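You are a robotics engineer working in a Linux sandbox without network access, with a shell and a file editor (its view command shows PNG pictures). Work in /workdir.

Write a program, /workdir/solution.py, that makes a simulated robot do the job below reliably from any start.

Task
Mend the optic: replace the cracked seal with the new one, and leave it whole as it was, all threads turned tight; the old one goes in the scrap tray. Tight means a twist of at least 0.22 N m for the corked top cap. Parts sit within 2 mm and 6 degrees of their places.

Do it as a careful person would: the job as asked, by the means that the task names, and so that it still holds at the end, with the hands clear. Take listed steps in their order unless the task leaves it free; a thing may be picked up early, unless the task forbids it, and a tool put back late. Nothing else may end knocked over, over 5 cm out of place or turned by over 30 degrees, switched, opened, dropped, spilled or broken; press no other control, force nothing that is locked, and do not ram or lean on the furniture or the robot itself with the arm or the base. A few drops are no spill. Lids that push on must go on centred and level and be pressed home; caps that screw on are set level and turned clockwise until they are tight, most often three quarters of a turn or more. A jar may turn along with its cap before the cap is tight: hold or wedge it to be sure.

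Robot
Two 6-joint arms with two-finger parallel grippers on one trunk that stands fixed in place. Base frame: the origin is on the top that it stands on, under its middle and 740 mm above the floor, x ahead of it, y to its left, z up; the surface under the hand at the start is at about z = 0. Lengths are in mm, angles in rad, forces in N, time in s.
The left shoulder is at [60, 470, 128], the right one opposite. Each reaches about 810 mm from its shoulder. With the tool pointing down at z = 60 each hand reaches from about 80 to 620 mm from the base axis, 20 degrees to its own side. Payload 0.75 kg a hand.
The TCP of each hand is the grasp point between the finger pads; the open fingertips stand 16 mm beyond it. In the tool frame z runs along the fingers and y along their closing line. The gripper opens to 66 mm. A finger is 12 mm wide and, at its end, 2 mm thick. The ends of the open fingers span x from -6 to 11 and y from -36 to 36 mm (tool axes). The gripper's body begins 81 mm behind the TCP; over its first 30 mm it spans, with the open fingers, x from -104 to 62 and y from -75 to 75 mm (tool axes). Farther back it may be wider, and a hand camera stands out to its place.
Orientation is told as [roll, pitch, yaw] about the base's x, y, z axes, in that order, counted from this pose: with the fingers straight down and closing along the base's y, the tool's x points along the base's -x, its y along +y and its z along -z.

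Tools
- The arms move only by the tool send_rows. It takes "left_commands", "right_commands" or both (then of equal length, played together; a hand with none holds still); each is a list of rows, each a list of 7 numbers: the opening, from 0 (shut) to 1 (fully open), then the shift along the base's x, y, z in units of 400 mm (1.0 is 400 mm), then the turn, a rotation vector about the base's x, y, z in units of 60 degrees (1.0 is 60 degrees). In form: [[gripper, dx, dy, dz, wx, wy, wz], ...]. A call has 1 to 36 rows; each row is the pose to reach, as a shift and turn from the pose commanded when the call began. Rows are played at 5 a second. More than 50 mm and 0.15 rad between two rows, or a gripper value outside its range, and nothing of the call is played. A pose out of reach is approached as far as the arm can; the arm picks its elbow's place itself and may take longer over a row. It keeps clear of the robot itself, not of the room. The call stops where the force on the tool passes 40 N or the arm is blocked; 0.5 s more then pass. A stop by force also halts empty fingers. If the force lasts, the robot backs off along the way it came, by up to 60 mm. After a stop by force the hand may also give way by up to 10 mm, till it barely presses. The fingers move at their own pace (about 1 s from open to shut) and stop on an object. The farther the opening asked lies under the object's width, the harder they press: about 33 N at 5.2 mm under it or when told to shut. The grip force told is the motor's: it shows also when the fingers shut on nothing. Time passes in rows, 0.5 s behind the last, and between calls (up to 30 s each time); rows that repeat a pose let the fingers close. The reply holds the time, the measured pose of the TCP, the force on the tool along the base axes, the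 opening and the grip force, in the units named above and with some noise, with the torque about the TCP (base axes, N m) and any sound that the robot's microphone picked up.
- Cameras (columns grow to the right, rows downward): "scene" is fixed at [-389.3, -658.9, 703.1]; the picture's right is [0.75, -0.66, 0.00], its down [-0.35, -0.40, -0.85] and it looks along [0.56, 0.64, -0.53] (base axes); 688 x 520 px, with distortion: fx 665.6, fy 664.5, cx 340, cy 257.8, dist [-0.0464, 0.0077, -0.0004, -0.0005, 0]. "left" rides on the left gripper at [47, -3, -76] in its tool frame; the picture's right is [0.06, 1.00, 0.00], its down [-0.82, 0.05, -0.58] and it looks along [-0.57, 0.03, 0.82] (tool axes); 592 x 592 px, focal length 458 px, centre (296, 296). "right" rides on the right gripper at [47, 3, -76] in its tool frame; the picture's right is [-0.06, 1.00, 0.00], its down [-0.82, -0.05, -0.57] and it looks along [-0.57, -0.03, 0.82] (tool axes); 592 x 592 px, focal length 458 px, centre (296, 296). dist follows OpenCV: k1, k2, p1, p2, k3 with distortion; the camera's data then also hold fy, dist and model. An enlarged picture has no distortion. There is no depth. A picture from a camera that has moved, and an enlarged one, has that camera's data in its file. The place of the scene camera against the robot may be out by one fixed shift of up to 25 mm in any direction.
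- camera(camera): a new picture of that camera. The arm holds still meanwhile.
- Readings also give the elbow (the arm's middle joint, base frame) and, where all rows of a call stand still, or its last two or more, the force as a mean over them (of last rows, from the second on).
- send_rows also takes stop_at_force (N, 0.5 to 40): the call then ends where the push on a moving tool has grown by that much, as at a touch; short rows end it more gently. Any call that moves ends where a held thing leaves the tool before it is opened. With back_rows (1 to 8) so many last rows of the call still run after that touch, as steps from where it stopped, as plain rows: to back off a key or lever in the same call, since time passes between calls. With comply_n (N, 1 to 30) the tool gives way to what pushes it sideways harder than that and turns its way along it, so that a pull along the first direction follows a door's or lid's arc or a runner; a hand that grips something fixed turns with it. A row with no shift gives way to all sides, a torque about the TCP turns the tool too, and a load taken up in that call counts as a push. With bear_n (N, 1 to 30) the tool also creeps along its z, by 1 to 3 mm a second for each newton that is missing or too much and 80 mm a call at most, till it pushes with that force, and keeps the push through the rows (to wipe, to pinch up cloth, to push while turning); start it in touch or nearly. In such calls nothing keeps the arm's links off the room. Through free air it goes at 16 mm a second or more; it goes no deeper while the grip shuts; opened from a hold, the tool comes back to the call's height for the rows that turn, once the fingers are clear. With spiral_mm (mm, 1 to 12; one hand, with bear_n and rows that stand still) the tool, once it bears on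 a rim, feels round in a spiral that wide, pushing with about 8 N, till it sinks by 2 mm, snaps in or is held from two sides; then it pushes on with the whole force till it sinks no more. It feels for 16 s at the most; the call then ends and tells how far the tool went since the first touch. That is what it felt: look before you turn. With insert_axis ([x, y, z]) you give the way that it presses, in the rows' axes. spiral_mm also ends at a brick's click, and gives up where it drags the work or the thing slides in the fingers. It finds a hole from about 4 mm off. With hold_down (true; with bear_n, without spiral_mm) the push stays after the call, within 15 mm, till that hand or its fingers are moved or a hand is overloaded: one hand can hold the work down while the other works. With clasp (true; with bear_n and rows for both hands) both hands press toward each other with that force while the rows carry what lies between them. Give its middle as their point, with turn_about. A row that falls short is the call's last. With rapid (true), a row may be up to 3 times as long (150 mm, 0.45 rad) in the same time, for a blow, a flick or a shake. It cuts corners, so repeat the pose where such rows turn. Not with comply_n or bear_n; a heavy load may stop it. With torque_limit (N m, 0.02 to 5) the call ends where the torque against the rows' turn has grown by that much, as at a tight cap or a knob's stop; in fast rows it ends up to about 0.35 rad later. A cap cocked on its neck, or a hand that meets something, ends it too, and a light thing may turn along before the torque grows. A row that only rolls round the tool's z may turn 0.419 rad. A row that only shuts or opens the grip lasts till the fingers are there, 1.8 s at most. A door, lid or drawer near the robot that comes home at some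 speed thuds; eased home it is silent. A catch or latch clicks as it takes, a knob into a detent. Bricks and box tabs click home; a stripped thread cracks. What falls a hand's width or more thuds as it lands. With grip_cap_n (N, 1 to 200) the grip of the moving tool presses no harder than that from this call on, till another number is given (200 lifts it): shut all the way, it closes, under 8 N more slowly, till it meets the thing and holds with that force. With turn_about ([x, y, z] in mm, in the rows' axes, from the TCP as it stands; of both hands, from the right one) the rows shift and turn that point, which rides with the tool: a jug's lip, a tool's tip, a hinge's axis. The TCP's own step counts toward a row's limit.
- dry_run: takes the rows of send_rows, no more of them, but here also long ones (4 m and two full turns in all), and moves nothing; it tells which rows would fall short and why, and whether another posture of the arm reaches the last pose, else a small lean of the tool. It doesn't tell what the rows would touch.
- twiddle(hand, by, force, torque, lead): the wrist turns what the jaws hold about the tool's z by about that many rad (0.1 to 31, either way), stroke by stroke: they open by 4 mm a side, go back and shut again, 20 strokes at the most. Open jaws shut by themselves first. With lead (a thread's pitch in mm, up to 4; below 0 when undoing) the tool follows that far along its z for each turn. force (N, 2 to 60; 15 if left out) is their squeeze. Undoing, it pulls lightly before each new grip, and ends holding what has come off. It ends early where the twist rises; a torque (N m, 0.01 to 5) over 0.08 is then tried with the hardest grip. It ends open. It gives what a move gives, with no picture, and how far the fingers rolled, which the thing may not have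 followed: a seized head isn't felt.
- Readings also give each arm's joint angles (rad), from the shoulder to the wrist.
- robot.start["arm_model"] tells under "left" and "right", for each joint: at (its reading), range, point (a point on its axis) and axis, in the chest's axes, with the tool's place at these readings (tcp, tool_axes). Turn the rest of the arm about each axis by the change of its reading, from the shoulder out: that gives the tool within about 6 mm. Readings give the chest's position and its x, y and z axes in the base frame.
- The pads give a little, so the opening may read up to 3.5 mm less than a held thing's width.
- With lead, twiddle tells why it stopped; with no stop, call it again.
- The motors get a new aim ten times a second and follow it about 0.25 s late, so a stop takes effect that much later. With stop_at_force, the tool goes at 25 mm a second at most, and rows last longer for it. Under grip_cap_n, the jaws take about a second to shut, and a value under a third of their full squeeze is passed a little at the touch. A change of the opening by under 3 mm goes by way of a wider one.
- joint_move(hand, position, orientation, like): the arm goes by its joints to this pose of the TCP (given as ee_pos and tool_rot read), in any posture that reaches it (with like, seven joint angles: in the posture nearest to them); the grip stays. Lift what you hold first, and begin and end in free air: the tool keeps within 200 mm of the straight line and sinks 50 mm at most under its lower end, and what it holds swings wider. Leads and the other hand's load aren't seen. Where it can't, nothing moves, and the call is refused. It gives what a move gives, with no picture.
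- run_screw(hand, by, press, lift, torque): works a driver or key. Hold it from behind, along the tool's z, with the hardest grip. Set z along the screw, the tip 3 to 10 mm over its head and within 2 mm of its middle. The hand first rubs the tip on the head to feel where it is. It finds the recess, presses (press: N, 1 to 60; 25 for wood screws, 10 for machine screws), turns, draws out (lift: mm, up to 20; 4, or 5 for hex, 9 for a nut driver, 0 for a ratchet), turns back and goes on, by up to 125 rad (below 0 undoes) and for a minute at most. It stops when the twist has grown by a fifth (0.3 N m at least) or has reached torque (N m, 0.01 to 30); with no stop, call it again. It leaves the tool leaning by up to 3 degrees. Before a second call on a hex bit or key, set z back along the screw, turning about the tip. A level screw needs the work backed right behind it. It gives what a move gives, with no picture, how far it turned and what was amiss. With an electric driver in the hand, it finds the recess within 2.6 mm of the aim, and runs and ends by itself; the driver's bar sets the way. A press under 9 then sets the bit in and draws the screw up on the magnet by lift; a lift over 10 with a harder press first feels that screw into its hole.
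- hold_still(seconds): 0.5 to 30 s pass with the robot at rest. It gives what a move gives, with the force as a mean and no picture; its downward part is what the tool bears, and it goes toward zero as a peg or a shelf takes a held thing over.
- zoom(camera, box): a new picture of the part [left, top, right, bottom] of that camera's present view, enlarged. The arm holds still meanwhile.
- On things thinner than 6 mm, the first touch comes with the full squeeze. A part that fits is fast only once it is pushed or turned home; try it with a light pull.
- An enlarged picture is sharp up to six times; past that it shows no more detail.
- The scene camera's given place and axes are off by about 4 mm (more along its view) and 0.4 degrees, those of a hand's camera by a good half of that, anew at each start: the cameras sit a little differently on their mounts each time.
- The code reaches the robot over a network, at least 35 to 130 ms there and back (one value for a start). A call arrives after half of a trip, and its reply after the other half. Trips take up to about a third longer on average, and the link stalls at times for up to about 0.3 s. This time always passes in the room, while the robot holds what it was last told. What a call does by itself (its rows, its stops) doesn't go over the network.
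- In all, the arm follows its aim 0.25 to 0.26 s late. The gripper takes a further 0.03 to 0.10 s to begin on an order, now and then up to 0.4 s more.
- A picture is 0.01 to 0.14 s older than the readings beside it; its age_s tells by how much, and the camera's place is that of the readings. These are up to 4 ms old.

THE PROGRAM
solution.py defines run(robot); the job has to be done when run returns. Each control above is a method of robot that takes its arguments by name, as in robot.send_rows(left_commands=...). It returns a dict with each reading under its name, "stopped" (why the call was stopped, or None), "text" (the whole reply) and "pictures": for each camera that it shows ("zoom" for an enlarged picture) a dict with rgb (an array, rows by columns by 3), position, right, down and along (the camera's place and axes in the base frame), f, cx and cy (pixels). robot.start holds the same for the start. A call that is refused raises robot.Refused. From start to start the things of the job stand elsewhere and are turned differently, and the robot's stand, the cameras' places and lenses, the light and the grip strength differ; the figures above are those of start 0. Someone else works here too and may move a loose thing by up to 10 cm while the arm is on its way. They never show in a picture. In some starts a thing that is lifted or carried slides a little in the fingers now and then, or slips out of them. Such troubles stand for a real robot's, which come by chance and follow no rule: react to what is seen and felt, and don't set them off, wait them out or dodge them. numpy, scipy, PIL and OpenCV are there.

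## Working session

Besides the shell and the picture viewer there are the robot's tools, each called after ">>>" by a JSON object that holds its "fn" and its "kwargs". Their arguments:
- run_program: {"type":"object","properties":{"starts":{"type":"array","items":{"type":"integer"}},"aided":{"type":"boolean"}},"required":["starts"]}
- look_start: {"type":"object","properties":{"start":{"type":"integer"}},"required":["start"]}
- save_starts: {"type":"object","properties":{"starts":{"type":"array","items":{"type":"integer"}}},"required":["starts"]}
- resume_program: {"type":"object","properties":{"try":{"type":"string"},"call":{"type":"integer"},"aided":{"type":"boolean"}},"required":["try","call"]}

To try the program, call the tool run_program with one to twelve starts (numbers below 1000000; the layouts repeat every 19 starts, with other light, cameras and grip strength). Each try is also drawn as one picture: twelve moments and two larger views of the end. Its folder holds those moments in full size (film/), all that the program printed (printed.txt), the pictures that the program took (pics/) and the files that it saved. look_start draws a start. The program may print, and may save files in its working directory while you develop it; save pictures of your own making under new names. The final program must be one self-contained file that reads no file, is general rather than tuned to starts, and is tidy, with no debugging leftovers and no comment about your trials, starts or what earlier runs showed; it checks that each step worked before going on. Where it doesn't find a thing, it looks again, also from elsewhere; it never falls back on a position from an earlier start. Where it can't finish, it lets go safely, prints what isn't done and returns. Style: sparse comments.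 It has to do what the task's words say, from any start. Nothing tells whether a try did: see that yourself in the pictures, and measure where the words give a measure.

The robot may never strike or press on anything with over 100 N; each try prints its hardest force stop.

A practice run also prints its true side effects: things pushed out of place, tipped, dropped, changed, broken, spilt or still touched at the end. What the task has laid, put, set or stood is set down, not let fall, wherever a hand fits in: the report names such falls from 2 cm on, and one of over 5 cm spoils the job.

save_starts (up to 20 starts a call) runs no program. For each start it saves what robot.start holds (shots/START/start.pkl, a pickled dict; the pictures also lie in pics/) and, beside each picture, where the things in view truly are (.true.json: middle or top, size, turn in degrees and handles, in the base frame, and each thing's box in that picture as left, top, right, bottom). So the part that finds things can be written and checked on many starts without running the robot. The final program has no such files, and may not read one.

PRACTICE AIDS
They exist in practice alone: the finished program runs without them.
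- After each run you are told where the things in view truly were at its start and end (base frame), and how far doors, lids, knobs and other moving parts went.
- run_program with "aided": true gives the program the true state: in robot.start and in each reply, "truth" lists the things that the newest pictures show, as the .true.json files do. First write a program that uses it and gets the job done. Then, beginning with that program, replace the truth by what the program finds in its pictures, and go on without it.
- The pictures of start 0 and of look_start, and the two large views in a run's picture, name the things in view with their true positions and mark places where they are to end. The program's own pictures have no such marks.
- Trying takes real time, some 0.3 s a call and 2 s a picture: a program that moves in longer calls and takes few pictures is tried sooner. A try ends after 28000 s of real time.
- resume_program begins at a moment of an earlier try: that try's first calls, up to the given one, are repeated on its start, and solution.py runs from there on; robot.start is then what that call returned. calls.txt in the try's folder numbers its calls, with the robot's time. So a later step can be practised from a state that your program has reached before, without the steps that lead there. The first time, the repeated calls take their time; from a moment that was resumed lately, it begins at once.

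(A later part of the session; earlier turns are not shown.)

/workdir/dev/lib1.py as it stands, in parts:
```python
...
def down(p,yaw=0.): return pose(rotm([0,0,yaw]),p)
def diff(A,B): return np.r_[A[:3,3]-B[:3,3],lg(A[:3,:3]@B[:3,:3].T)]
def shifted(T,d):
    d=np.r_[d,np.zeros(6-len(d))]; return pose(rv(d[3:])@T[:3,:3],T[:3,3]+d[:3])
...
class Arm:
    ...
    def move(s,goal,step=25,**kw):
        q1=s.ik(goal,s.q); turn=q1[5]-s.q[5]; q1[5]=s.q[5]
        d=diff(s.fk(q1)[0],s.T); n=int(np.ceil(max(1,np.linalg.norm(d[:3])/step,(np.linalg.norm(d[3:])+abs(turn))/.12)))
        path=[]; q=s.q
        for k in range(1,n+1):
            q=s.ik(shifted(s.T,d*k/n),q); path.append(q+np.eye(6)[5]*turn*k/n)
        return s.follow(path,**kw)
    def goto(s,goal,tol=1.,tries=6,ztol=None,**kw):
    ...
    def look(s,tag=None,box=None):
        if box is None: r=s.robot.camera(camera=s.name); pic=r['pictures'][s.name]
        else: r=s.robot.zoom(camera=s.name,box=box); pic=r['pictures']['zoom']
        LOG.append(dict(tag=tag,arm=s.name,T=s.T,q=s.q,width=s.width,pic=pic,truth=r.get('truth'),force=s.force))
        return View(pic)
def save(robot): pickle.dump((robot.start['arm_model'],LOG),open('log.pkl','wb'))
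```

View /workdir/dev/m.png

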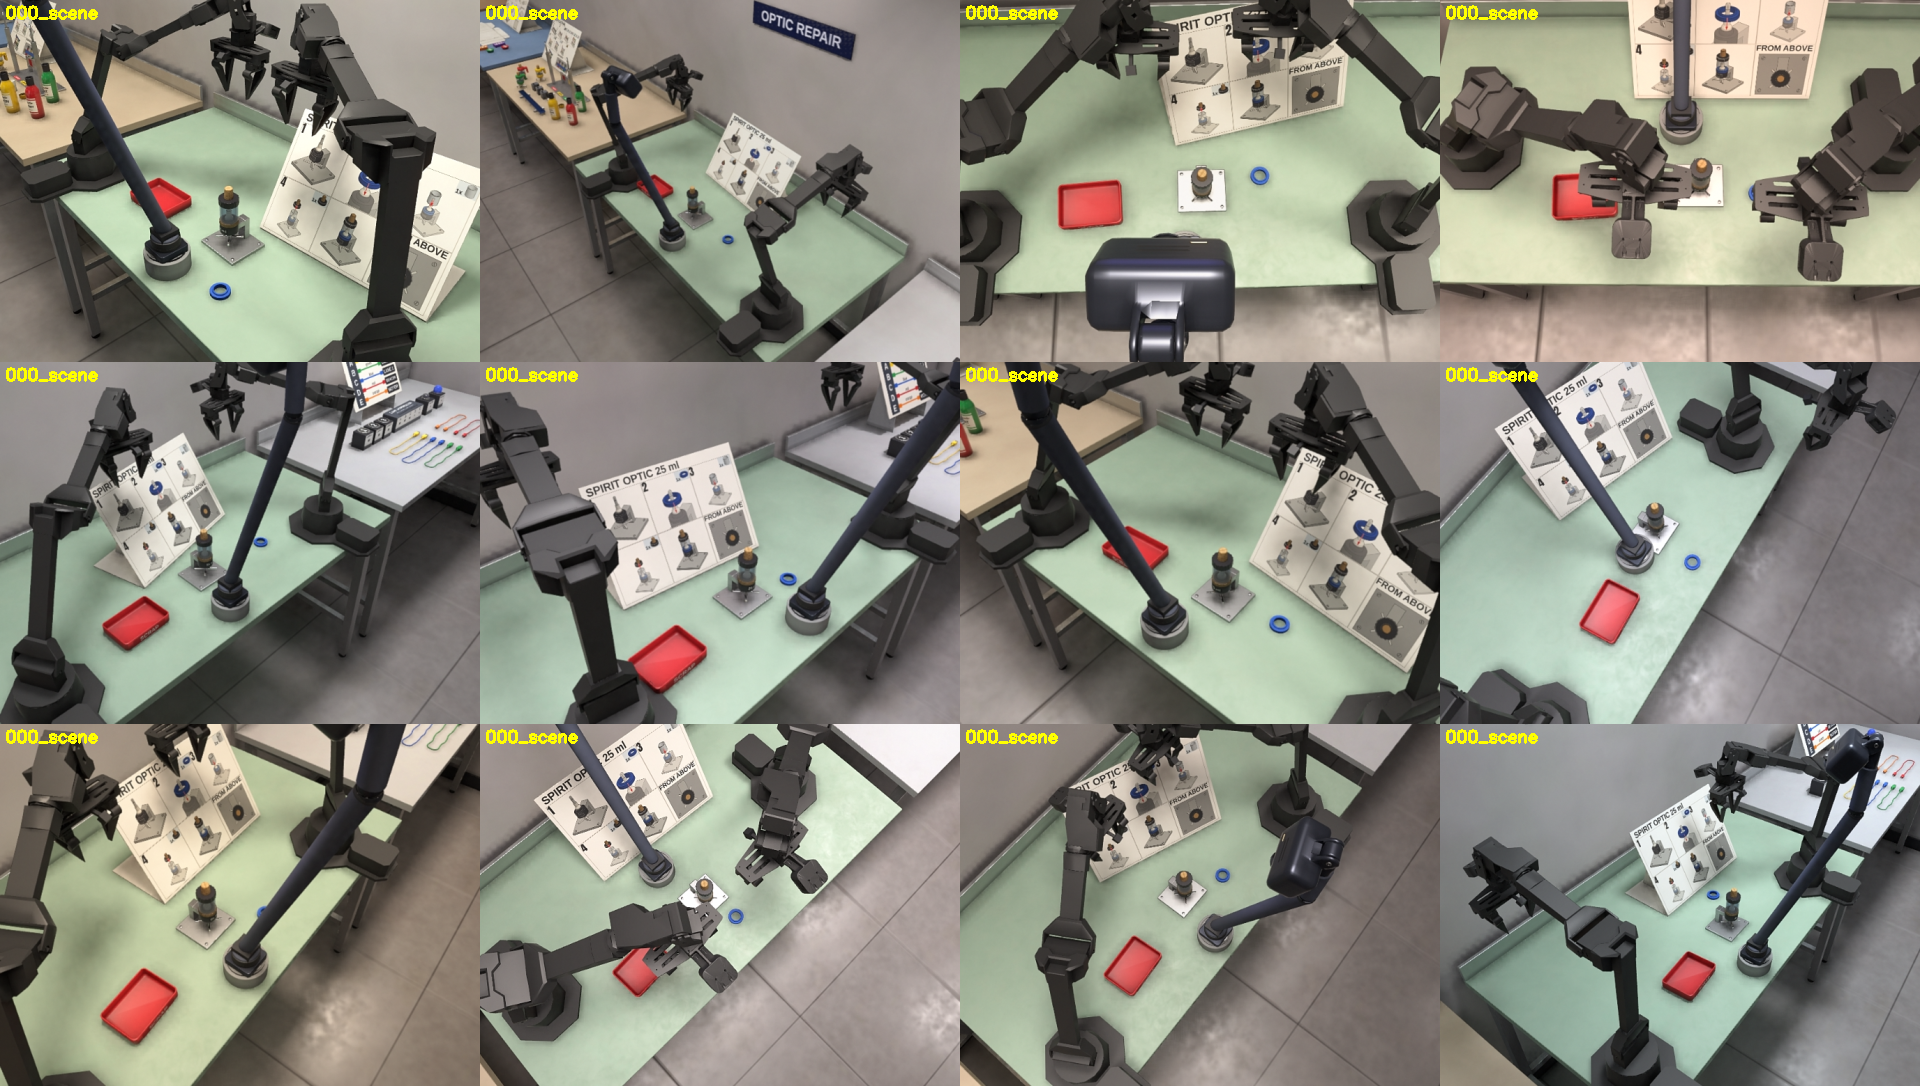

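View /workdir/dev/m1.png

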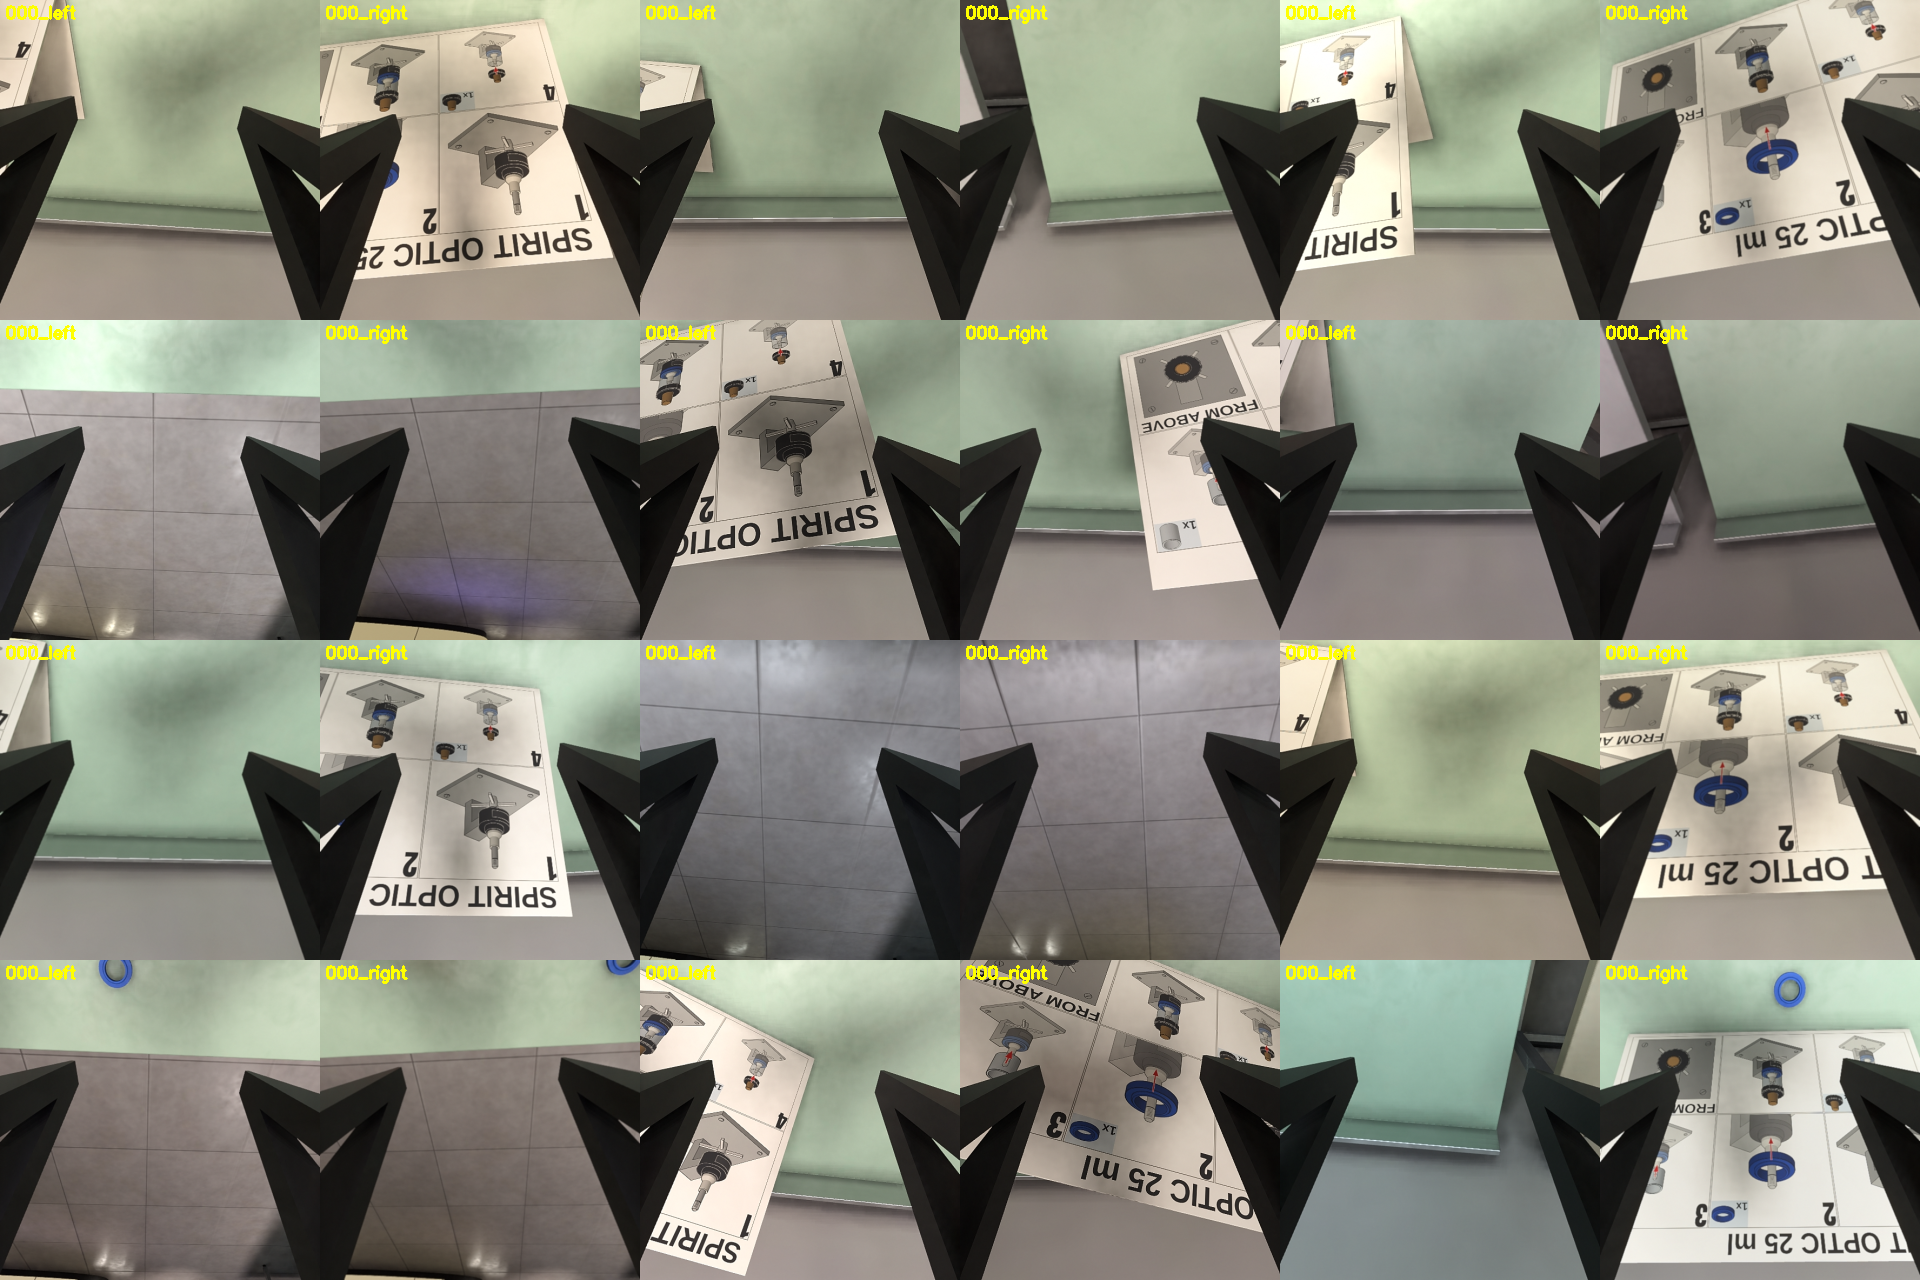

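```bash
cd /workdir; python - <<'E'
import json,pickle,numpy as np
np.set_printoptions(precision=0,suppress=True)
for s in range(19):
    T={}
    for c in ('scene','left','right'):
        for t in json.load(open(f'shots/{s}/pics/000_{c}.true.json'))['things']:
            if 'centre' in t: T[t['name']]=t
    st=pickle.load(open(f'shots/{s}/start.pkl','rb'))
    f=lambda n:'%s%s y%d'%(n[:5],np.array(T[n]['centre'][:2]),T[n]['yaw']) if n in T else n+' ?'
    print(s,f('sight tube'),f('seal'),f('scrap tray'),f('leaflet'),'cam',np.array(st['pictures']['scene']['position']),[k for k in T if k not in('seal','sight tube','corked top cap','cracked seal','scrap tray','leaflet')], np.array(st['left_ee_pos']),np.array(st['right_ee_pos']))
E
```

```text
0 sight[140. -40.] y-90 seal[  32. -137.] y-40 scrap[120. 210.] y-86 leafl[ 349. -240.] y-85 cam [-389. -659.  703.] [] [278.  86. 310.] [ 257. -136.  310.]
1 sight[140.  60.] y-90 seal[ 170. -120.] y-169 scrap[120. 310.] y-86 leafl[450.  59.] y-93 cam [ -661. -1087.  1254.] [] [319. 396. 312.] [ 300. -470.  326.]
2 sight[140. -40.] y-90 seal[ 182. -175.] y64 scrap[120. 210.] y-86 leafl[ 402. -165.] y-77 cam [-158.  -26. 1036.] [] [282.  69. 310.] [ 310. -172.  311.]
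3 sight[160.  40.] y90 seal[168. 172.] y-38 scrap[ 180. -210.] y94 leaflet ? cam [ 490.  -12. 1000.] [] [309. 173. 310.] [282. -69. 309.]
4 sight[140. -40.] y-90 seal[ 136. -262.] y-176 scrap[120. 210.] y-86 leafl[364. -64.] y-75 cam [-615.  593.  889.] [] [282.  72. 310.] [ 310. -282.  312.]
5 sight[140.  60.] y-90 seal[116. -73.] y159 scrap[120. 310.] y-86 leafl[380.  79.] y-96 cam [-350.  615.  751.] [] [358. 428. 311.] [ 300. -470.  326.]
6 sight[140. -40.] y-90 seal[ 165. -180.] y-43 scrap[120. 210.] y-86 leafl[ 345. -243.] y-97 cam [-381. -410.  823.] [] [272. 102. 310.] [ 259. -131.  310.]
7 sight[10. 90.] y90 seal[138.  65.] y39 scrap tray ? leaflet ? cam [ 292. -286. 1078.] [] [273. 363. 312.] [ 301. -470.  326.]
8 sight[140. -40.] y-90 seal[  52. -153.] y88 scrap[120. 210.] y-86 leafl[ 370. -233.] y-89 cam [-287.  392.  882.] [] [273.  98. 310.] [ 307. -177.  311.]
9 sight[160.  40.] y90 seal[253.  69.] y-168 scrap[ 180. -210.] y94 leaflet ? cam [ 381. -147. 1046.] [] [260. 129. 310.] [ 268. -109.  310.]
10 sight[140. -40.] y-90 seal[  95. -160.] y118 scrap[120. 210.] y-86 leafl[ 378. -148.] y-111 cam [-195.  328. 1281.] [] [283.  65. 310.] [ 312. -169.  310.]
11 sight[140. -90.] y-90 seal[ 270. -188.] y136 scrap tray ? leafl[ 420. -220.] y-91 cam [-366.  875. 1062.] [] [397. 470. 306.] [ 270. -229.  311.]
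12 sight[140. -40.] y-90 seal[   3. -271.] y-155 scrap tray ? leafl[ 434. -154.] y-94 cam [-356.  739.  752.] [] [300. 470. 326.] [ 300. -292.  312.]
13 sight[140. -90.] y-90 seal[  49. -205.] y100 scrap tray ? leafl[ 362. -221.] y-87 cam [-106. -547.  937.] [] [397. 470. 306.] [ 285. -306.  312.]
14 sight[140. -40.] y-90 seal[ 226. -159.] y178 scrap[120. 210.] y-86 leafl[ 422. -173.] y-77 cam [-144. -222. 1024.] [] [280.  76. 310.] [ 257. -133.  311.]
15 sight[140.  10.] y-90 seal[175. 134.] y-33 scrap[120. 260.] y-86 leaflet ? cam [-129.    3. 1090.] [] [302. 343. 312.] [ 300. -470.  326.]
16 sight[ 90. -90.] y-90 seal[  98. -219.] y141 scrap tray ? leafl[ 379. -187.] y-103 cam [-173.  293. 1108.] [] [301. 470. 326.] [ 363. -445.  312.]
17 sight[140. -40.] y-90 seal[  92. -171.] y61 scrap[120. 210.] y-86 leafl[ 355. -206.] y-80 cam [-180. -229. 1024.] [] [280.  77. 309.] [ 298. -191.  340.]
18 sight[140.  10.] y-90 seal[116. 129.] y-74 scrap[120. 260.] y-86 leafl[392.  24.] y-78 cam [-480.  528. 1183.] [] [336. 365. 312.] [ 300. -470.  326.]
```

```bash
cd /workdir; cat dev/e10.py dev/e11.py; cat > dev/e12.py <<'E'
def run(robot):
    A=[Arm(robot,'left'),Arm(robot,'right')]
    for a,sg in zip(A,(1,-1)):
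        a.move(shifted(a.T,[0,0,25]))
        for x,y,yaw in ((170,330,-1.65),(200,250,-2.2),(150,250,-1.0),(170,330,-1.65)):
            a.goto(down([x,y*sg,330],yaw*sg),6,tries=1); a.look('survey')
    save(robot)
    a=A[0]
    def dry(T):
        d=diff(T,a.cmd); r=robot.dry_run(left_commands=[[1.,*map(float,d[:3]/400),*map(float,d[3:]/(np.pi/3))]]); return r
    a.goto(down([100,150,250],0),4,tries=1)
    print({k:v for k,v in dry(down([10,90,137],-1.5)).items() if k!='pictures'})
    for z in (88,137):
        for yaw in (1.3,.8,0,-.5,-1,-1.3,-1.6,-2,-2.5):
            print(z,yaw,dry(down([10,90,z],yaw))['text'][:230])
E
cat dev/vis1.py dev/lib1.py dev/x1.py dev/e12.py > solution.py
```

```text
def run(robot):
    resumed(robot,15)
    a=Arm(robot,'right'); a.grip=0; A=np.array([142.1,9.5,-4]); say(a,robot.start,'',('corked top cap','sight tube','cracked seal'))
    offs=[(0,0),(1,0),(2,0),(3,0),(-1,0),(-2,0),(-3,0),(0,1),(0,2),(0,3),(0,-1),(0,-2),(0,-3),(0,0)]
    t={t['name']:t for t in robot.start['truth']}
    for name,z in (('corked top cap',144),('sight tube',99),('cracked seal',76)):
        if name in t and t[name]['centre'][2]>z+20:
            zs=a.T[2,3]+4-(t[name]['centre'][2]-z); print(name,zs)
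            scan(a,name,A,zs,np.pi/2,offs,up=12 if z>140 else 12 if z<80 else 7)
def run(robot):
    resumed(robot,15)
    a=Arm(robot,'right'); a.grip=0; A=np.array([142.1,9.5,-4]); Y=np.pi/2
    q=a.ik(down(A+[0,.5,143.2],Y),a.q); a.goto(a.fk(q+pitch(a,12))[0],.6,ztol=2.5,step=8)
    r=press(a,a.T[2,3]+4-143.2+3); say(a,r,'set')
    for i in range(10):
        r=a.roll(np.pi,.6,step=.12,torque_limit=.3); say(a,r,'roll')
        if r['stopped']: break
        a.jaws(1); a.goto(down(A+[0,.3,141-.65*i],Y),.8,ztol=3); a.jaws(0,grip_cap_n=20)
    print(r['text'][:1500])
    r=a.read(robot.hold_still(seconds=1)); say(a,r,'hold')
    for cap in (12,20,33,200):
        a.jaws(1); a.goto(down(A+[0,.3,137],Y),.8,ztol=3); a.jaws(0,grip_cap_n=cap)
        for k in range(8):
            r=a.roll(.02*(1+k//2)); say(a,r,'cap%d'%cap)
    print(r['text'][:1500])
    a.jaws(1); a.goto(down(A+[0,.3,200],Y),3)
```

>>> {"fn": "run_program", "kwargs": {"starts": [0,1,2,3,4,5,6,7,8,9,10,11], "aided": true}}

```text
start 0: the program ran to its end; ended at 40 s after 38 calls; force stops 0; side effects: none; picture: runs/021_start0/film.png
truly, at the start (base frame, mm): seal middle [32.0, -137.0, 6.0], turned -40.0 degrees; sight tube middle [140.0, -40.0, 99.0], turned -90.0 degrees; corked top cap middle [140.0, -40.0, 140.0], turned -90.0 degrees; cracked seal middle [140.0, -40.0, 76.0], turned -90.0 degrees; scrap tray top [120.0, 210.0, 4.0], turned -86.0 degrees; leaflet middle [349.0, -240.0, 133.0], turned -85.0 degrees; scrap tray middle [120.0, 210.0, 14.0], turned -86.0 degrees
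truly, at the end (base frame, mm): seal middle [32.0, -137.0, 6.0], turned -40.0 degrees; sight tube middle [140.0, -40.0, 99.0], turned -90.0 degrees; corked top cap middle [140.0, -40.0, 140.0], turned -90.0 degrees; cracked seal middle [140.0, -40.0, 76.0], turned -90.0 degrees; scrap tray top [120.0, 210.0, 4.0], turned -86.0 degrees; scrap tray middle [120.0, 210.0, 14.0], turned -86.0 degrees; leaflet middle [349.0, -240.0, 133.0], turned -85.0 degrees
name': 'sight tube', 'centre': [140.0, -40.0, 99.0], 'size': [40.0, 40.0, 42.0], 'yaw': -90.0, 'tilt': 0, 'foot_top_z': [78.0, 120.0]}, {'name': 'corked top cap', 'centre': [140.0, -40.0, 140.0], 'size': [45.0, 45.0, 40.0], 'yaw': -90.0, 'tilt': 0, 'foot_top_z': [120.0, 160.0]}, {'name': 'cracked seal', 'centre': [140.0, -40.0, 76.0], 'size': [43.0, 41.0, 11.0], 'yaw': -90.0, 'tilt': 0, 'foot_top_z': [70.0, 81.0]}, {'name': 'scrap tray', 'top': [120.0, 210.0, 4.0], 'size': [124.0, 84.0], 'yaw': -86.0}, {'name': 'scrap tray', 'centre': [120.0, 210.0, 14.0], 'size': [140.0, 100.0, 28.0], 'yaw': -86.0, 'tilt': 0, 'foot_top_z': [0.0, 28.0]}, {'name': 'leaflet', 'centre': [349.0, -240.0, 133.0], 'size': [420.0, 193.0, 265.0], 'yaw': -85.0, 'tilt': 0, 'foot_top_z': [0.0, 265.0]}]}
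88 1.3 every row is in reach
88 0.8 every row is in reach
88 0 every row is in reach
88 -0.5 left hand would fall short: row 1 (row 1: the arm would meet the robot's body; short by 4.0 mm and 0.017 rad; another posture of the arm reaches the last pose)
88 -1 every row is in reach
88 -1.3 every row is in reach
88 -1.6 left hand would fall short: row 1 (row 1: the arm would meet the robot's body; short by 3.0 mm and 0.017 rad; no clear posture reaches the last pose from here; it does with the tool turned by [0.0, 0.262, 0.0] rad about the base a
88 -2 left hand would fall short: row 1 (row 1: the arm would meet the robot's body; short by 25.0 mm and 0.244 rad; no clear posture reaches the last pose from here; it does with the tool turned by [-0.244, 0.105, 0.0] rad about the ba
88 -2.5 left hand would fall short: row 1 (row 1: the arm would meet the robot's body; short by 42.0 mm and 0.524 rad; no clear posture reaches the last pose from here; it does with the tool turned by [0.157, -0.209, 0.0] rad about the ba
137 1.3 every row is in reach
137 0.8 every row is in reach
137 0 every row is in reach
137 -0.5 every row is in reach
137 -1 every row is in reach
137 -1.3 every row is in reach
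137 -1.6 every row is in reach
137 -2 left hand would fall short: row 1 (row 1: the arm would meet the robot's body; short by 12.0 mm and 0.157 rad; no clear posture reaches the last pose from here; it does with the tool turned by [0.105, 0.244, 0.0] rad about the bas
137 -2.5 left hand would fall short: row 1 (row 1: the arm would meet the robot's body; short by 27.0 mm and 0.419 rad; no clear posture reaches the last pose from here; it does with the tool turned by [-0.035, -0.262, 0.0] rad about the b

start 1: the program ran to its end; ended at 40 s after 38 calls; force stops 0; side effects: none; picture: runs/021_start1/film.png
truly, at the start (base frame, mm): seal middle [170.0, -120.0, 6.0], turned -169.0 degrees; sight tube middle [140.0, 60.0, 99.0], turned -90.0 degrees; corked top cap middle [140.0, 60.0, 140.0], turned -90.0 degrees; cracked seal middle [140.0, 60.0, 76.0], turned -90.0 degrees; scrap tray middle [120.0, 310.0, 14.0], turned -86.0 degrees; leaflet middle [450.0, 59.0, 133.0], turned -93.0 degrees
truly, at the end (base frame, mm): seal middle [170.0, -120.0, 6.0], turned -169.0 degrees; sight tube middle [140.0, 60.0, 99.0], turned -90.0 degrees; corked top cap middle [140.0, 60.0, 140.0], turned -90.0 degrees; cracked seal middle [140.0, 60.0, 76.0], turned -90.0 degrees; scrap tray top [120.0, 310.0, 4.0], turned -86.0 degrees; scrap tray middle [120.0, 310.0, 14.0], turned -86.0 degrees; leaflet middle [450.0, 59.0, 133.0], turned -93.0 degrees
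 40.0, 42.0], 'yaw': -90.0, 'tilt': 0, 'foot_top_z': [78.0, 120.0]}, {'name': 'corked top cap', 'centre': [140.0, 60.0, 140.0], 'size': [45.0, 45.0, 40.0], 'yaw': -90.0, 'tilt': 0, 'foot_top_z': [120.0, 160.0]}, {'name': 'cracked seal', 'centre': [140.0, 60.0, 76.0], 'size': [43.0, 41.0, 11.0], 'yaw': -90.0, 'tilt': 0, 'foot_top_z': [70.0, 81.0]}, {'name': 'scrap tray', 'top': [120.0, 310.0, 4.0], 'size': [124.0, 84.0], 'yaw': -86.0}, {'name': 'scrap tray', 'centre': [120.0, 310.0, 14.0], 'size': [140.0, 100.0, 28.0], 'yaw': -86.0, 'tilt': 0, 'foot_top_z': [0.0, 28.0]}, {'name': 'leaflet', 'centre': [450.0, 59.0, 133.0], 'size': [420.0, 193.0, 265.0], 'yaw': -93.0, 'tilt': 0, 'foot_top_z': [0.0, 265.0]}]}
88 1.3 every row is in reach
88 0.8 every row is in reach
88 0 every row is in reach
88 -0.5 left hand would fall short: row 1 (row 1: the arm would meet the robot's body; short by 4.0 mm and 0.017 rad; no clear posture reaches the last pose from here; it does with the tool turned by [-0.227, 0.122, 0.0] rad about the bas
88 -1 every row is in reach
88 -1.3 every row is in reach
88 -1.6 left hand would fall short: row 1 (row 1: the arm would meet the robot's body; short by 4.0 mm and 0.035 rad; no clear posture reaches the last pose from here; it does with the tool turned by [0.0, 0.262, 0.0] rad about the base a
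88 -2 left hand would fall short: row 1 (row 1: the arm would meet the robot's body; short by 26.0 mm and 0.244 rad; no clear posture reaches the last pose from here; it does with the tool turned by [-0.244, 0.105, 0.0] rad about the ba
88 -2.5 left hand would fall short: row 1 (row 1: the arm would meet the robot's body; short by 43.0 mm and 0.541 rad; no clear posture reaches the last pose from here; it does with the tool turned by [0.157, -0.209, 0.0] rad about the ba
137 1.3 every row is in reach
137 0.8 every row is in reach
137 0 every row is in reach
137 -0.5 every row is in reach
137 -1 every row is in reach
137 -1.3 every row is in reach
137 -1.6 every row is in reach
137 -2 left hand would fall short: row 1 (row 1: the arm would meet the robot's body; short by 12.0 mm and 0.157 rad; no clear posture reaches the last pose from here; it does with the tool turned by [-0.244, -0.087, 0.0] rad about the b
137 -2.5 left hand would fall short: row 1 (row 1: the arm would meet the robot's body; short by 28.0 mm and 0.436 rad; no clear posture reaches the last pose from here; it does with the tool turned by [-0.035, -0.262, 0.0] rad about the b

start 2: the program ran to its end; ended at 40 s after 38 calls; force stops 0; side effects: none; picture: runs/021_start2/film.png
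truly, at the start (base frame, mm): seal middle [182.0, -175.0, 6.0], turned 64.0 degrees; sight tube middle [140.0, -40.0, 99.0], turned -90.0 degrees; corked top cap middle [140.0, -40.0, 140.0], turned -90.0 degrees; cracked seal middle [140.0, -40.0, 76.0], turned -90.0 degrees; scrap tray top [120.0, 210.0, 4.0], turned -86.0 degrees; leaflet middle [402.0, -165.0, 133.0], turned -77.0 degrees; scrap tray middle [120.0, 210.0, 14.0], turned -86.0 degrees
truly, at the end (base frame, mm): seal middle [182.0, -175.0, 6.0], turned 64.0 degrees; sight tube middle [140.0, -40.0, 99.0], turned -90.0 degrees; corked top cap middle [140.0, -40.0, 140.0], turned -90.0 degrees; cracked seal middle [140.0, -40.0, 76.0], turned -90.0 degrees; scrap tray top [120.0, 210.0, 4.0], turned -86.0 degrees; scrap tray middle [120.0, 210.0, 14.0], turned -86.0 degrees; leaflet middle [402.0, -165.0, 133.0], turned -77.0 degrees
uth': [{'name': 'seal', 'centre': [182.0, -175.0, 6.0], 'size': [43.0, 41.0, 11.0], 'yaw': 64.0, 'tilt': 0, 'foot_top_z': [0.0, 11.0]}, {'name': 'sight tube', 'centre': [140.0, -40.0, 99.0], 'size': [40.0, 40.0, 42.0], 'yaw': -90.0, 'tilt': 0, 'foot_top_z': [78.0, 120.0]}, {'name': 'corked top cap', 'centre': [140.0, -40.0, 140.0], 'size': [45.0, 45.0, 40.0], 'yaw': -90.0, 'tilt': 0, 'foot_top_z': [120.0, 160.0]}, {'name': 'cracked seal', 'centre': [140.0, -40.0, 76.0], 'size': [43.0, 41.0, 11.0], 'yaw': -90.0, 'tilt': 0, 'foot_top_z': [70.0, 81.0]}, {'name': 'scrap tray', 'top': [120.0, 210.0, 4.0], 'size': [124.0, 84.0], 'yaw': -86.0}, {'name': 'scrap tray', 'centre': [120.0, 210.0, 14.0], 'size': [140.0, 100.0, 28.0], 'yaw': -86.0, 'tilt': 0, 'foot_top_z': [0.0, 28.0]}, {'name': 'leaflet', 'centre': [402.0, -165.0, 133.0], 'size': [420.0, 193.0, 265.0], 'yaw':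 -77.0, 'tilt': 0, 'foot_top_z': [0.0, 265.0]}]}
88 1.3 every row is in reach
88 0.8 every row is in reach
88 0 every row is in reach
88 -0.5 every row is in reach
88 -1 every row is in reach
88 -1.3 every row is in reach
88 -1.6 left hand would fall short: row 1 (row 1: the arm would meet the robot's body; short by 4.0 mm and 0.035 rad; no clear posture reaches the last pose from here; it does with the tool turned by [0.0, 0.262, 0.0] rad about the base a
88 -2 left hand would fall short: row 1 (row 1: the arm would meet the robot's body; short by 26.0 mm and 0.244 rad; no clear posture reaches the last pose from here; it does with the tool turned by [-0.244, 0.105, 0.0] rad about the ba
88 -2.5 left hand would fall short: row 1 (row 1: the arm would meet the robot's body; short by 43.0 mm and 0.541 rad; no clear posture reaches the last pose from here; it does with the tool turned by [0.157, -0.209, 0.0] rad about the ba
137 1.3 every row is in reach
137 0.8 every row is in reach
137 0 every row is in reach
137 -0.5 every row is in reach
137 -1 every row is in reach
137 -1.3 every row is in reach
137 -1.6 every row is in reach
137 -2 left hand would fall short: row 1 (row 1: the arm would meet the robot's body; short by 13.0 mm and 0.175 rad; no clear posture reaches the last pose from here; it does with the tool turned by [-0.244, -0.087, 0.0] rad about the b
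137 -2.5 left hand would fall short: row 1 (row 1: the arm would meet the robot's body; short by 28.0 mm and 0.436 rad; no clear posture reaches the last pose from here; it does with the tool turned by [-0.035, -0.262, 0.0] rad about the b

start 3: the program ran to its end; ended at 39 s after 38 calls; force stops 0; side effects: none; picture: runs/021_start3/film.png
truly, at the start (base frame, mm): seal middle [168.0, 172.0, 6.0], turned -38.0 degrees; sight tube middle [160.0, 40.0, 99.0], turned 90.0 degrees; corked top cap middle [160.0, 40.0, 140.0], turned 90.0 degrees; cracked seal middle [160.0, 40.0, 76.0], turned 90.0 degrees; scrap tray top [180.0, -210.0, 4.0], turned 94.0 degrees; scrap tray middle [180.0, -210.0, 14.0], turned 94.0 degrees
truly, at the end (base frame, mm): seal middle [168.0, 172.0, 6.0], turned -38.0 degrees; sight tube middle [160.0, 40.0, 99.0], turned 90.0 degrees; corked top cap middle [160.0, 40.0, 140.0], turned 90.0 degrees; cracked seal middle [160.0, 40.0, 76.0], turned 90.0 degrees; scrap tray top [180.0, -210.0, 4.0], turned 94.0 degrees; leaflet middle [-169.0, 98.0, 133.0], turned 90.0 degrees; scrap tray middle [180.0, -210.0, 14.0], turned 94.0 degrees
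 '', 'truth': [{'name': 'seal', 'centre': [168.0, 172.0, 6.0], 'size': [43.0, 41.0, 11.0], 'yaw': -38.0, 'tilt': 0, 'foot_top_z': [0.0, 11.0]}, {'name': 'sight tube', 'centre': [160.0, 40.0, 99.0], 'size': [40.0, 40.0, 42.0], 'yaw': 90.0, 'tilt': 0, 'foot_top_z': [78.0, 120.0]}, {'name': 'corked top cap', 'centre': [160.0, 40.0, 140.0], 'size': [45.0, 45.0, 40.0], 'yaw': 90.0, 'tilt': 0, 'foot_top_z': [120.0, 160.0]}, {'name': 'cracked seal', 'centre': [160.0, 40.0, 76.0], 'size': [43.0, 41.0, 11.0], 'yaw': 90.0, 'tilt': 0, 'foot_top_z': [70.0, 81.0]}, {'name': 'scrap tray', 'top': [180.0, -210.0, 4.0], 'size': [124.0, 84.0], 'yaw': 94.0}, {'name': 'leaflet', 'centre': [-169.0, 98.0, 133.0], 'size': [420.0, 193.0, 265.0], 'yaw': 90.0, 'tilt': 0, 'foot_top_z': [0.0, 265.0]}, {'name': 'scrap tray', 'centre': [180.0, -210.0, 14.0], 'size': [140.0, 100.0, 28.0], 'yaw': 94.0, 'tilt': 0, 'foot_top_z': [0.0, 28.0]}]}
88 1.3 every row is in reach
88 0.8 every row is in reach
88 0 every row is in reach
88 -0.5 every row is in reach
88 -1 every row is in reach
88 -1.3 every row is in reach
88 -1.6 left hand would fall short: row 1 (row 1: the arm would meet the robot's body; short by 4.0 mm and 0.035 rad; no clear posture reaches the last pose from here; it does with the tool turned by [0.0, 0.262, 0.0] rad about the base a
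88 -2 left hand would fall short: row 1 (row 1: the arm would meet the robot's body; short by 25.0 mm and 0.244 rad; no clear posture reaches the last pose from here; it does with the tool turned by [-0.244, 0.105, 0.0] rad about the ba
88 -2.5 left hand would fall short: row 1 (row 1: the arm would meet the robot's body; short by 43.0 mm and 0.541 rad; no clear posture reaches the last pose from here; it does with the tool turned by [0.157, -0.209, 0.0] rad about the ba
137 1.3 every row is in reach
137 0.8 every row is in reach
137 0 every row is in reach
137 -0.5 every row is in reach
137 -1 every row is in reach
137 -1.3 every row is in reach
137 -1.6 every row is in reach
137 -2 left hand would fall short: row 1 (row 1: the arm would meet the robot's body; short by 13.0 mm and 0.157 rad; no clear posture reaches the last pose from here; it does with the tool turned by [0.105, 0.244, 0.0] rad about the bas
137 -2.5 left hand would fall short: row 1 (row 1: the arm would meet the robot's body; short by 28.0 mm and 0.436 rad; no clear posture reaches the last pose from here; it does with the tool turned by [-0.035, -0.262, 0.0] rad about the b

start 4: the program ran to its end; ended at 39 s after 38 calls; force stops 0; side effects: none; picture: runs/021_start4/film.png
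truly, at the start (base frame, mm): seal middle [136.0, -262.0, 6.0], turned -176.0 degrees; sight tube middle [140.0, -40.0, 99.0], turned -90.0 degrees; corked top cap middle [140.0, -40.0, 140.0], turned -90.0 degrees; cracked seal middle [140.0, -40.0, 76.0], turned -90.0 degrees; scrap tray top [120.0, 210.0, 4.0], turned -86.0 degrees; leaflet middle [364.0, -64.0, 133.0], turned -75.0 degrees; scrap tray middle [120.0, 210.0, 14.0], turned -86.0 degrees
truly, at the end (base frame, mm): seal middle [136.0, -262.0, 6.0], turned -176.0 degrees; sight tube middle [140.0, -40.0, 99.0], turned -90.0 degrees; corked top cap middle [140.0, -40.0, 140.0], turned -90.0 degrees; cracked seal middle [140.0, -40.0, 76.0], turned -90.0 degrees; scrap tray top [120.0, 210.0, 4.0], turned -86.0 degrees; scrap tray middle [120.0, 210.0, 14.0], turned -86.0 degrees; leaflet middle [364.0, -64.0, 133.0], turned -75.0 degrees
th': [{'name': 'seal', 'centre': [136.0, -262.0, 6.0], 'size': [43.0, 41.0, 11.0], 'yaw': -176.0, 'tilt': 0, 'foot_top_z': [0.0, 11.0]}, {'name': 'sight tube', 'centre': [140.0, -40.0, 99.0], 'size': [40.0, 40.0, 42.0], 'yaw': -90.0, 'tilt': 0, 'foot_top_z': [78.0, 120.0]}, {'name': 'corked top cap', 'centre': [140.0, -40.0, 140.0], 'size': [45.0, 45.0, 40.0], 'yaw': -90.0, 'tilt': 0, 'foot_top_z': [120.0, 160.0]}, {'name': 'cracked seal', 'centre': [140.0, -40.0, 76.0], 'size': [43.0, 41.0, 11.0], 'yaw': -90.0, 'tilt': 0, 'foot_top_z': [70.0, 81.0]}, {'name': 'scrap tray', 'top': [120.0, 210.0, 4.0], 'size': [124.0, 84.0], 'yaw': -86.0}, {'name': 'scrap tray', 'centre': [120.0, 210.0, 14.0], 'size': [140.0, 100.0, 28.0], 'yaw': -86.0, 'tilt': 0, 'foot_top_z': [0.0, 28.0]}, {'name': 'leaflet', 'centre': [364.0, -64.0, 133.0], 'size': [420.0, 193.0, 265.0],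 'yaw': -75.0, 'tilt': 0, 'foot_top_z': [0.0, 265.0]}]}
88 1.3 every row is in reach
88 0.8 every row is in reach
88 0 every row is in reach
88 -0.5 every row is in reach
88 -1 every row is in reach
88 -1.3 every row is in reach
88 -1.6 left hand would fall short: row 1 (row 1: the arm would meet the robot's body; short by 3.0 mm and 0.017 rad; no clear posture reaches the last pose from here; it does with the tool turned by [0.0, 0.262, 0.0] rad about the base a
88 -2 left hand would fall short: row 1 (row 1: the arm would meet the robot's body; short by 25.0 mm and 0.244 rad; no clear posture reaches the last pose from here; it does with the tool turned by [-0.244, 0.105, 0.0] rad about the ba
88 -2.5 left hand would fall short: row 1 (row 1: the arm would meet the robot's body; short by 42.0 mm and 0.524 rad; no clear posture reaches the last pose from here; it does with the tool turned by [0.157, -0.209, 0.0] rad about the ba
137 1.3 every row is in reach
137 0.8 every row is in reach
137 0 every row is in reach
137 -0.5 every row is in reach
137 -1 every row is in reach
137 -1.3 every row is in reach
137 -1.6 every row is in reach
137 -2 left hand would fall short: row 1 (row 1: the arm would meet the robot's body; short by 12.0 mm and 0.157 rad; no clear posture reaches the last pose from here; it does with the tool turned by [0.105, 0.244, 0.0] rad about the bas
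137 -2.5 left hand would fall short: row 1 (row 1: the arm would meet the robot's body; short by 27.0 mm and 0.419 rad; no clear posture reaches the last pose from here; it does with the tool turned by [-0.035, -0.262, 0.0] rad about the b

start 5: the program ran to its end; ended at 39 s after 38 calls; force stops 0; side effects: none; picture: runs/021_start5/film.png
truly, at the start (base frame, mm): seal middle [116.0, -73.0, 6.0], turned 159.0 degrees; sight tube middle [140.0, 60.0, 99.0], turned -90.0 degrees; corked top cap middle [140.0, 60.0, 140.0], turned -90.0 degrees; cracked seal middle [140.0, 60.0, 76.0], turned -90.0 degrees; scrap tray top [120.0, 310.0, 4.0], turned -86.0 degrees; scrap tray middle [120.0, 310.0, 14.0], turned -86.0 degrees; leaflet middle [380.0, 79.0, 133.0], turned -96.0 degrees
truly, at the end (base frame, mm): seal middle [116.0, -73.0, 6.0], turned 159.0 degrees; sight tube middle [140.0, 60.0, 99.0], turned -90.0 degrees; corked top cap middle [140.0, 60.0, 140.0], turned -90.0 degrees; cracked seal middle [140.0, 60.0, 76.0], turned -90.0 degrees; scrap tray top [120.0, 310.0, 4.0], turned -86.0 degrees; scrap tray middle [120.0, 310.0, 14.0], turned -86.0 degrees; leaflet middle [380.0, 79.0, 133.0], turned -96.0 degrees
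, 'truth': [{'name': 'seal', 'centre': [116.0, -73.0, 6.0], 'size': [43.0, 41.0, 11.0], 'yaw': 159.0, 'tilt': 0, 'foot_top_z': [0.0, 11.0]}, {'name': 'sight tube', 'centre': [140.0, 60.0, 99.0], 'size': [40.0, 40.0, 42.0], 'yaw': -90.0, 'tilt': 0, 'foot_top_z': [78.0, 120.0]}, {'name': 'corked top cap', 'centre': [140.0, 60.0, 140.0], 'size': [45.0, 45.0, 40.0], 'yaw': -90.0, 'tilt': 0, 'foot_top_z': [120.0, 160.0]}, {'name': 'cracked seal', 'centre': [140.0, 60.0, 76.0], 'size': [43.0, 41.0, 11.0], 'yaw': -90.0, 'tilt': 0, 'foot_top_z': [70.0, 81.0]}, {'name': 'scrap tray', 'top': [120.0, 310.0, 4.0], 'size': [124.0, 84.0], 'yaw': -86.0}, {'name': 'scrap tray', 'centre': [120.0, 310.0, 14.0], 'size': [140.0, 100.0, 28.0], 'yaw': -86.0, 'tilt': 0, 'foot_top_z': [0.0, 28.0]}, {'name': 'leaflet', 'centre': [380.0, 79.0, 133.0], 'size': [420.0, 193.0, 265.0], 'yaw': -96.0, 'tilt': 0, 'foot_top_z': [0.0, 265.0]}]}
88 1.3 every row is in reach
88 0.8 every row is in reach
88 0 every row is in reach
88 -0.5 every row is in reach
88 -1 every row is in reach
88 -1.3 every row is in reach
88 -1.6 left hand would fall short: row 1 (row 1: the arm would meet the robot's body; short by 4.0 mm and 0.035 rad; no clear posture reaches the last pose from here; it does with the tool turned by [0.0, 0.262, 0.0] rad about the base a
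88 -2 left hand would fall short: row 1 (row 1: the arm would meet the robot's body; short by 25.0 mm and 0.244 rad; no clear posture reaches the last pose from here; it does with the tool turned by [-0.244, 0.105, 0.0] rad about the ba
88 -2.5 left hand would fall short: row 1 (row 1: the arm would meet the robot's body; short by 43.0 mm and 0.541 rad; no clear posture reaches the last pose from here; it does with the tool turned by [0.157, -0.209, 0.0] rad about the ba
137 1.3 every row is in reach
137 0.8 every row is in reach
137 0 every row is in reach
137 -0.5 every row is in reach
137 -1 every row is in reach
137 -1.3 every row is in reach
137 -1.6 every row is in reach
137 -2 left hand would fall short: row 1 (row 1: the arm would meet the robot's body; short by 12.0 mm and 0.157 rad; no clear posture reaches the last pose from here; it does with the tool turned by [-0.244, -0.087, 0.0] rad about the b
137 -2.5 left hand would fall short: row 1 (row 1: the arm would meet the robot's body; short by 28.0 mm and 0.436 rad; no clear posture reaches the last pose from here; it does with the tool turned by [-0.035, -0.262, 0.0] rad about the b

start 6: the program ran to its end; ended at 42 s after 38 calls; force stops 0; side effects: none; picture: runs/021_start6/film.png
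truly, at the start (base frame, mm): seal middle [165.0, -180.0, 6.0], turned -43.0 degrees; sight tube middle [140.0, -40.0, 99.0], turned -90.0 degrees; corked top cap middle [140.0, -40.0, 140.0], turned -90.0 degrees; cracked seal middle [140.0, -40.0, 76.0], turned -90.0 degrees; leaflet middle [345.0, -243.0, 133.0], turned -97.0 degrees; scrap tray middle [120.0, 210.0, 14.0], turned -86.0 degrees
truly, at the end (base frame, mm): seal middle [165.0, -180.0, 6.0], turned -43.0 degrees; sight tube middle [140.0, -40.0, 99.0], turned -90.0 degrees; corked top cap middle [140.0, -40.0, 140.0], turned -90.0 degrees; cracked seal middle [140.0, -40.0, 76.0], turned -90.0 degrees; scrap tray top [120.0, 210.0, 4.0], turned -86.0 degrees; scrap tray middle [120.0, 210.0, 14.0], turned -86.0 degrees; leaflet middle [345.0, -243.0, 133.0], turned -97.0 degrees
th': [{'name': 'seal', 'centre': [165.0, -180.0, 6.0], 'size': [43.0, 41.0, 11.0], 'yaw': -43.0, 'tilt': 0, 'foot_top_z': [0.0, 11.0]}, {'name': 'sight tube', 'centre': [140.0, -40.0, 99.0], 'size': [40.0, 40.0, 42.0], 'yaw': -90.0, 'tilt': 0, 'foot_top_z': [78.0, 120.0]}, {'name': 'corked top cap', 'centre': [140.0, -40.0, 140.0], 'size': [45.0, 45.0, 40.0], 'yaw': -90.0, 'tilt': 0, 'foot_top_z': [120.0, 160.0]}, {'name': 'cracked seal', 'centre': [140.0, -40.0, 76.0], 'size': [43.0, 41.0, 11.0], 'yaw': -90.0, 'tilt': 0, 'foot_top_z': [70.0, 81.0]}, {'name': 'scrap tray', 'top': [120.0, 210.0, 4.0], 'size': [124.0, 84.0], 'yaw': -86.0}, {'name': 'scrap tray', 'centre': [120.0, 210.0, 14.0], 'size': [140.0, 100.0, 28.0], 'yaw': -86.0, 'tilt': 0, 'foot_top_z': [0.0, 28.0]}, {'name': 'leaflet', 'centre': [345.0, -243.0, 133.0], 'size': [420.0, 193.0, 265.0], 'yaw': -97.0, 'tilt': 0, 'foot_top_z': [0.0, 265.0]}]}
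88 1.3 every row is in reach
88 0.8 every row is in reach
88 0 every row is in reach
88 -0.5 every row is in reach
88 -1 every row is in reach
88 -1.3 every row is in reach
88 -1.6 left hand would fall short: row 1 (row 1: the arm would meet the robot's body; short by 3.0 mm and 0.017 rad; no clear posture reaches the last pose from here; it does with the tool turned by [0.0, 0.262, 0.0] rad about the base a
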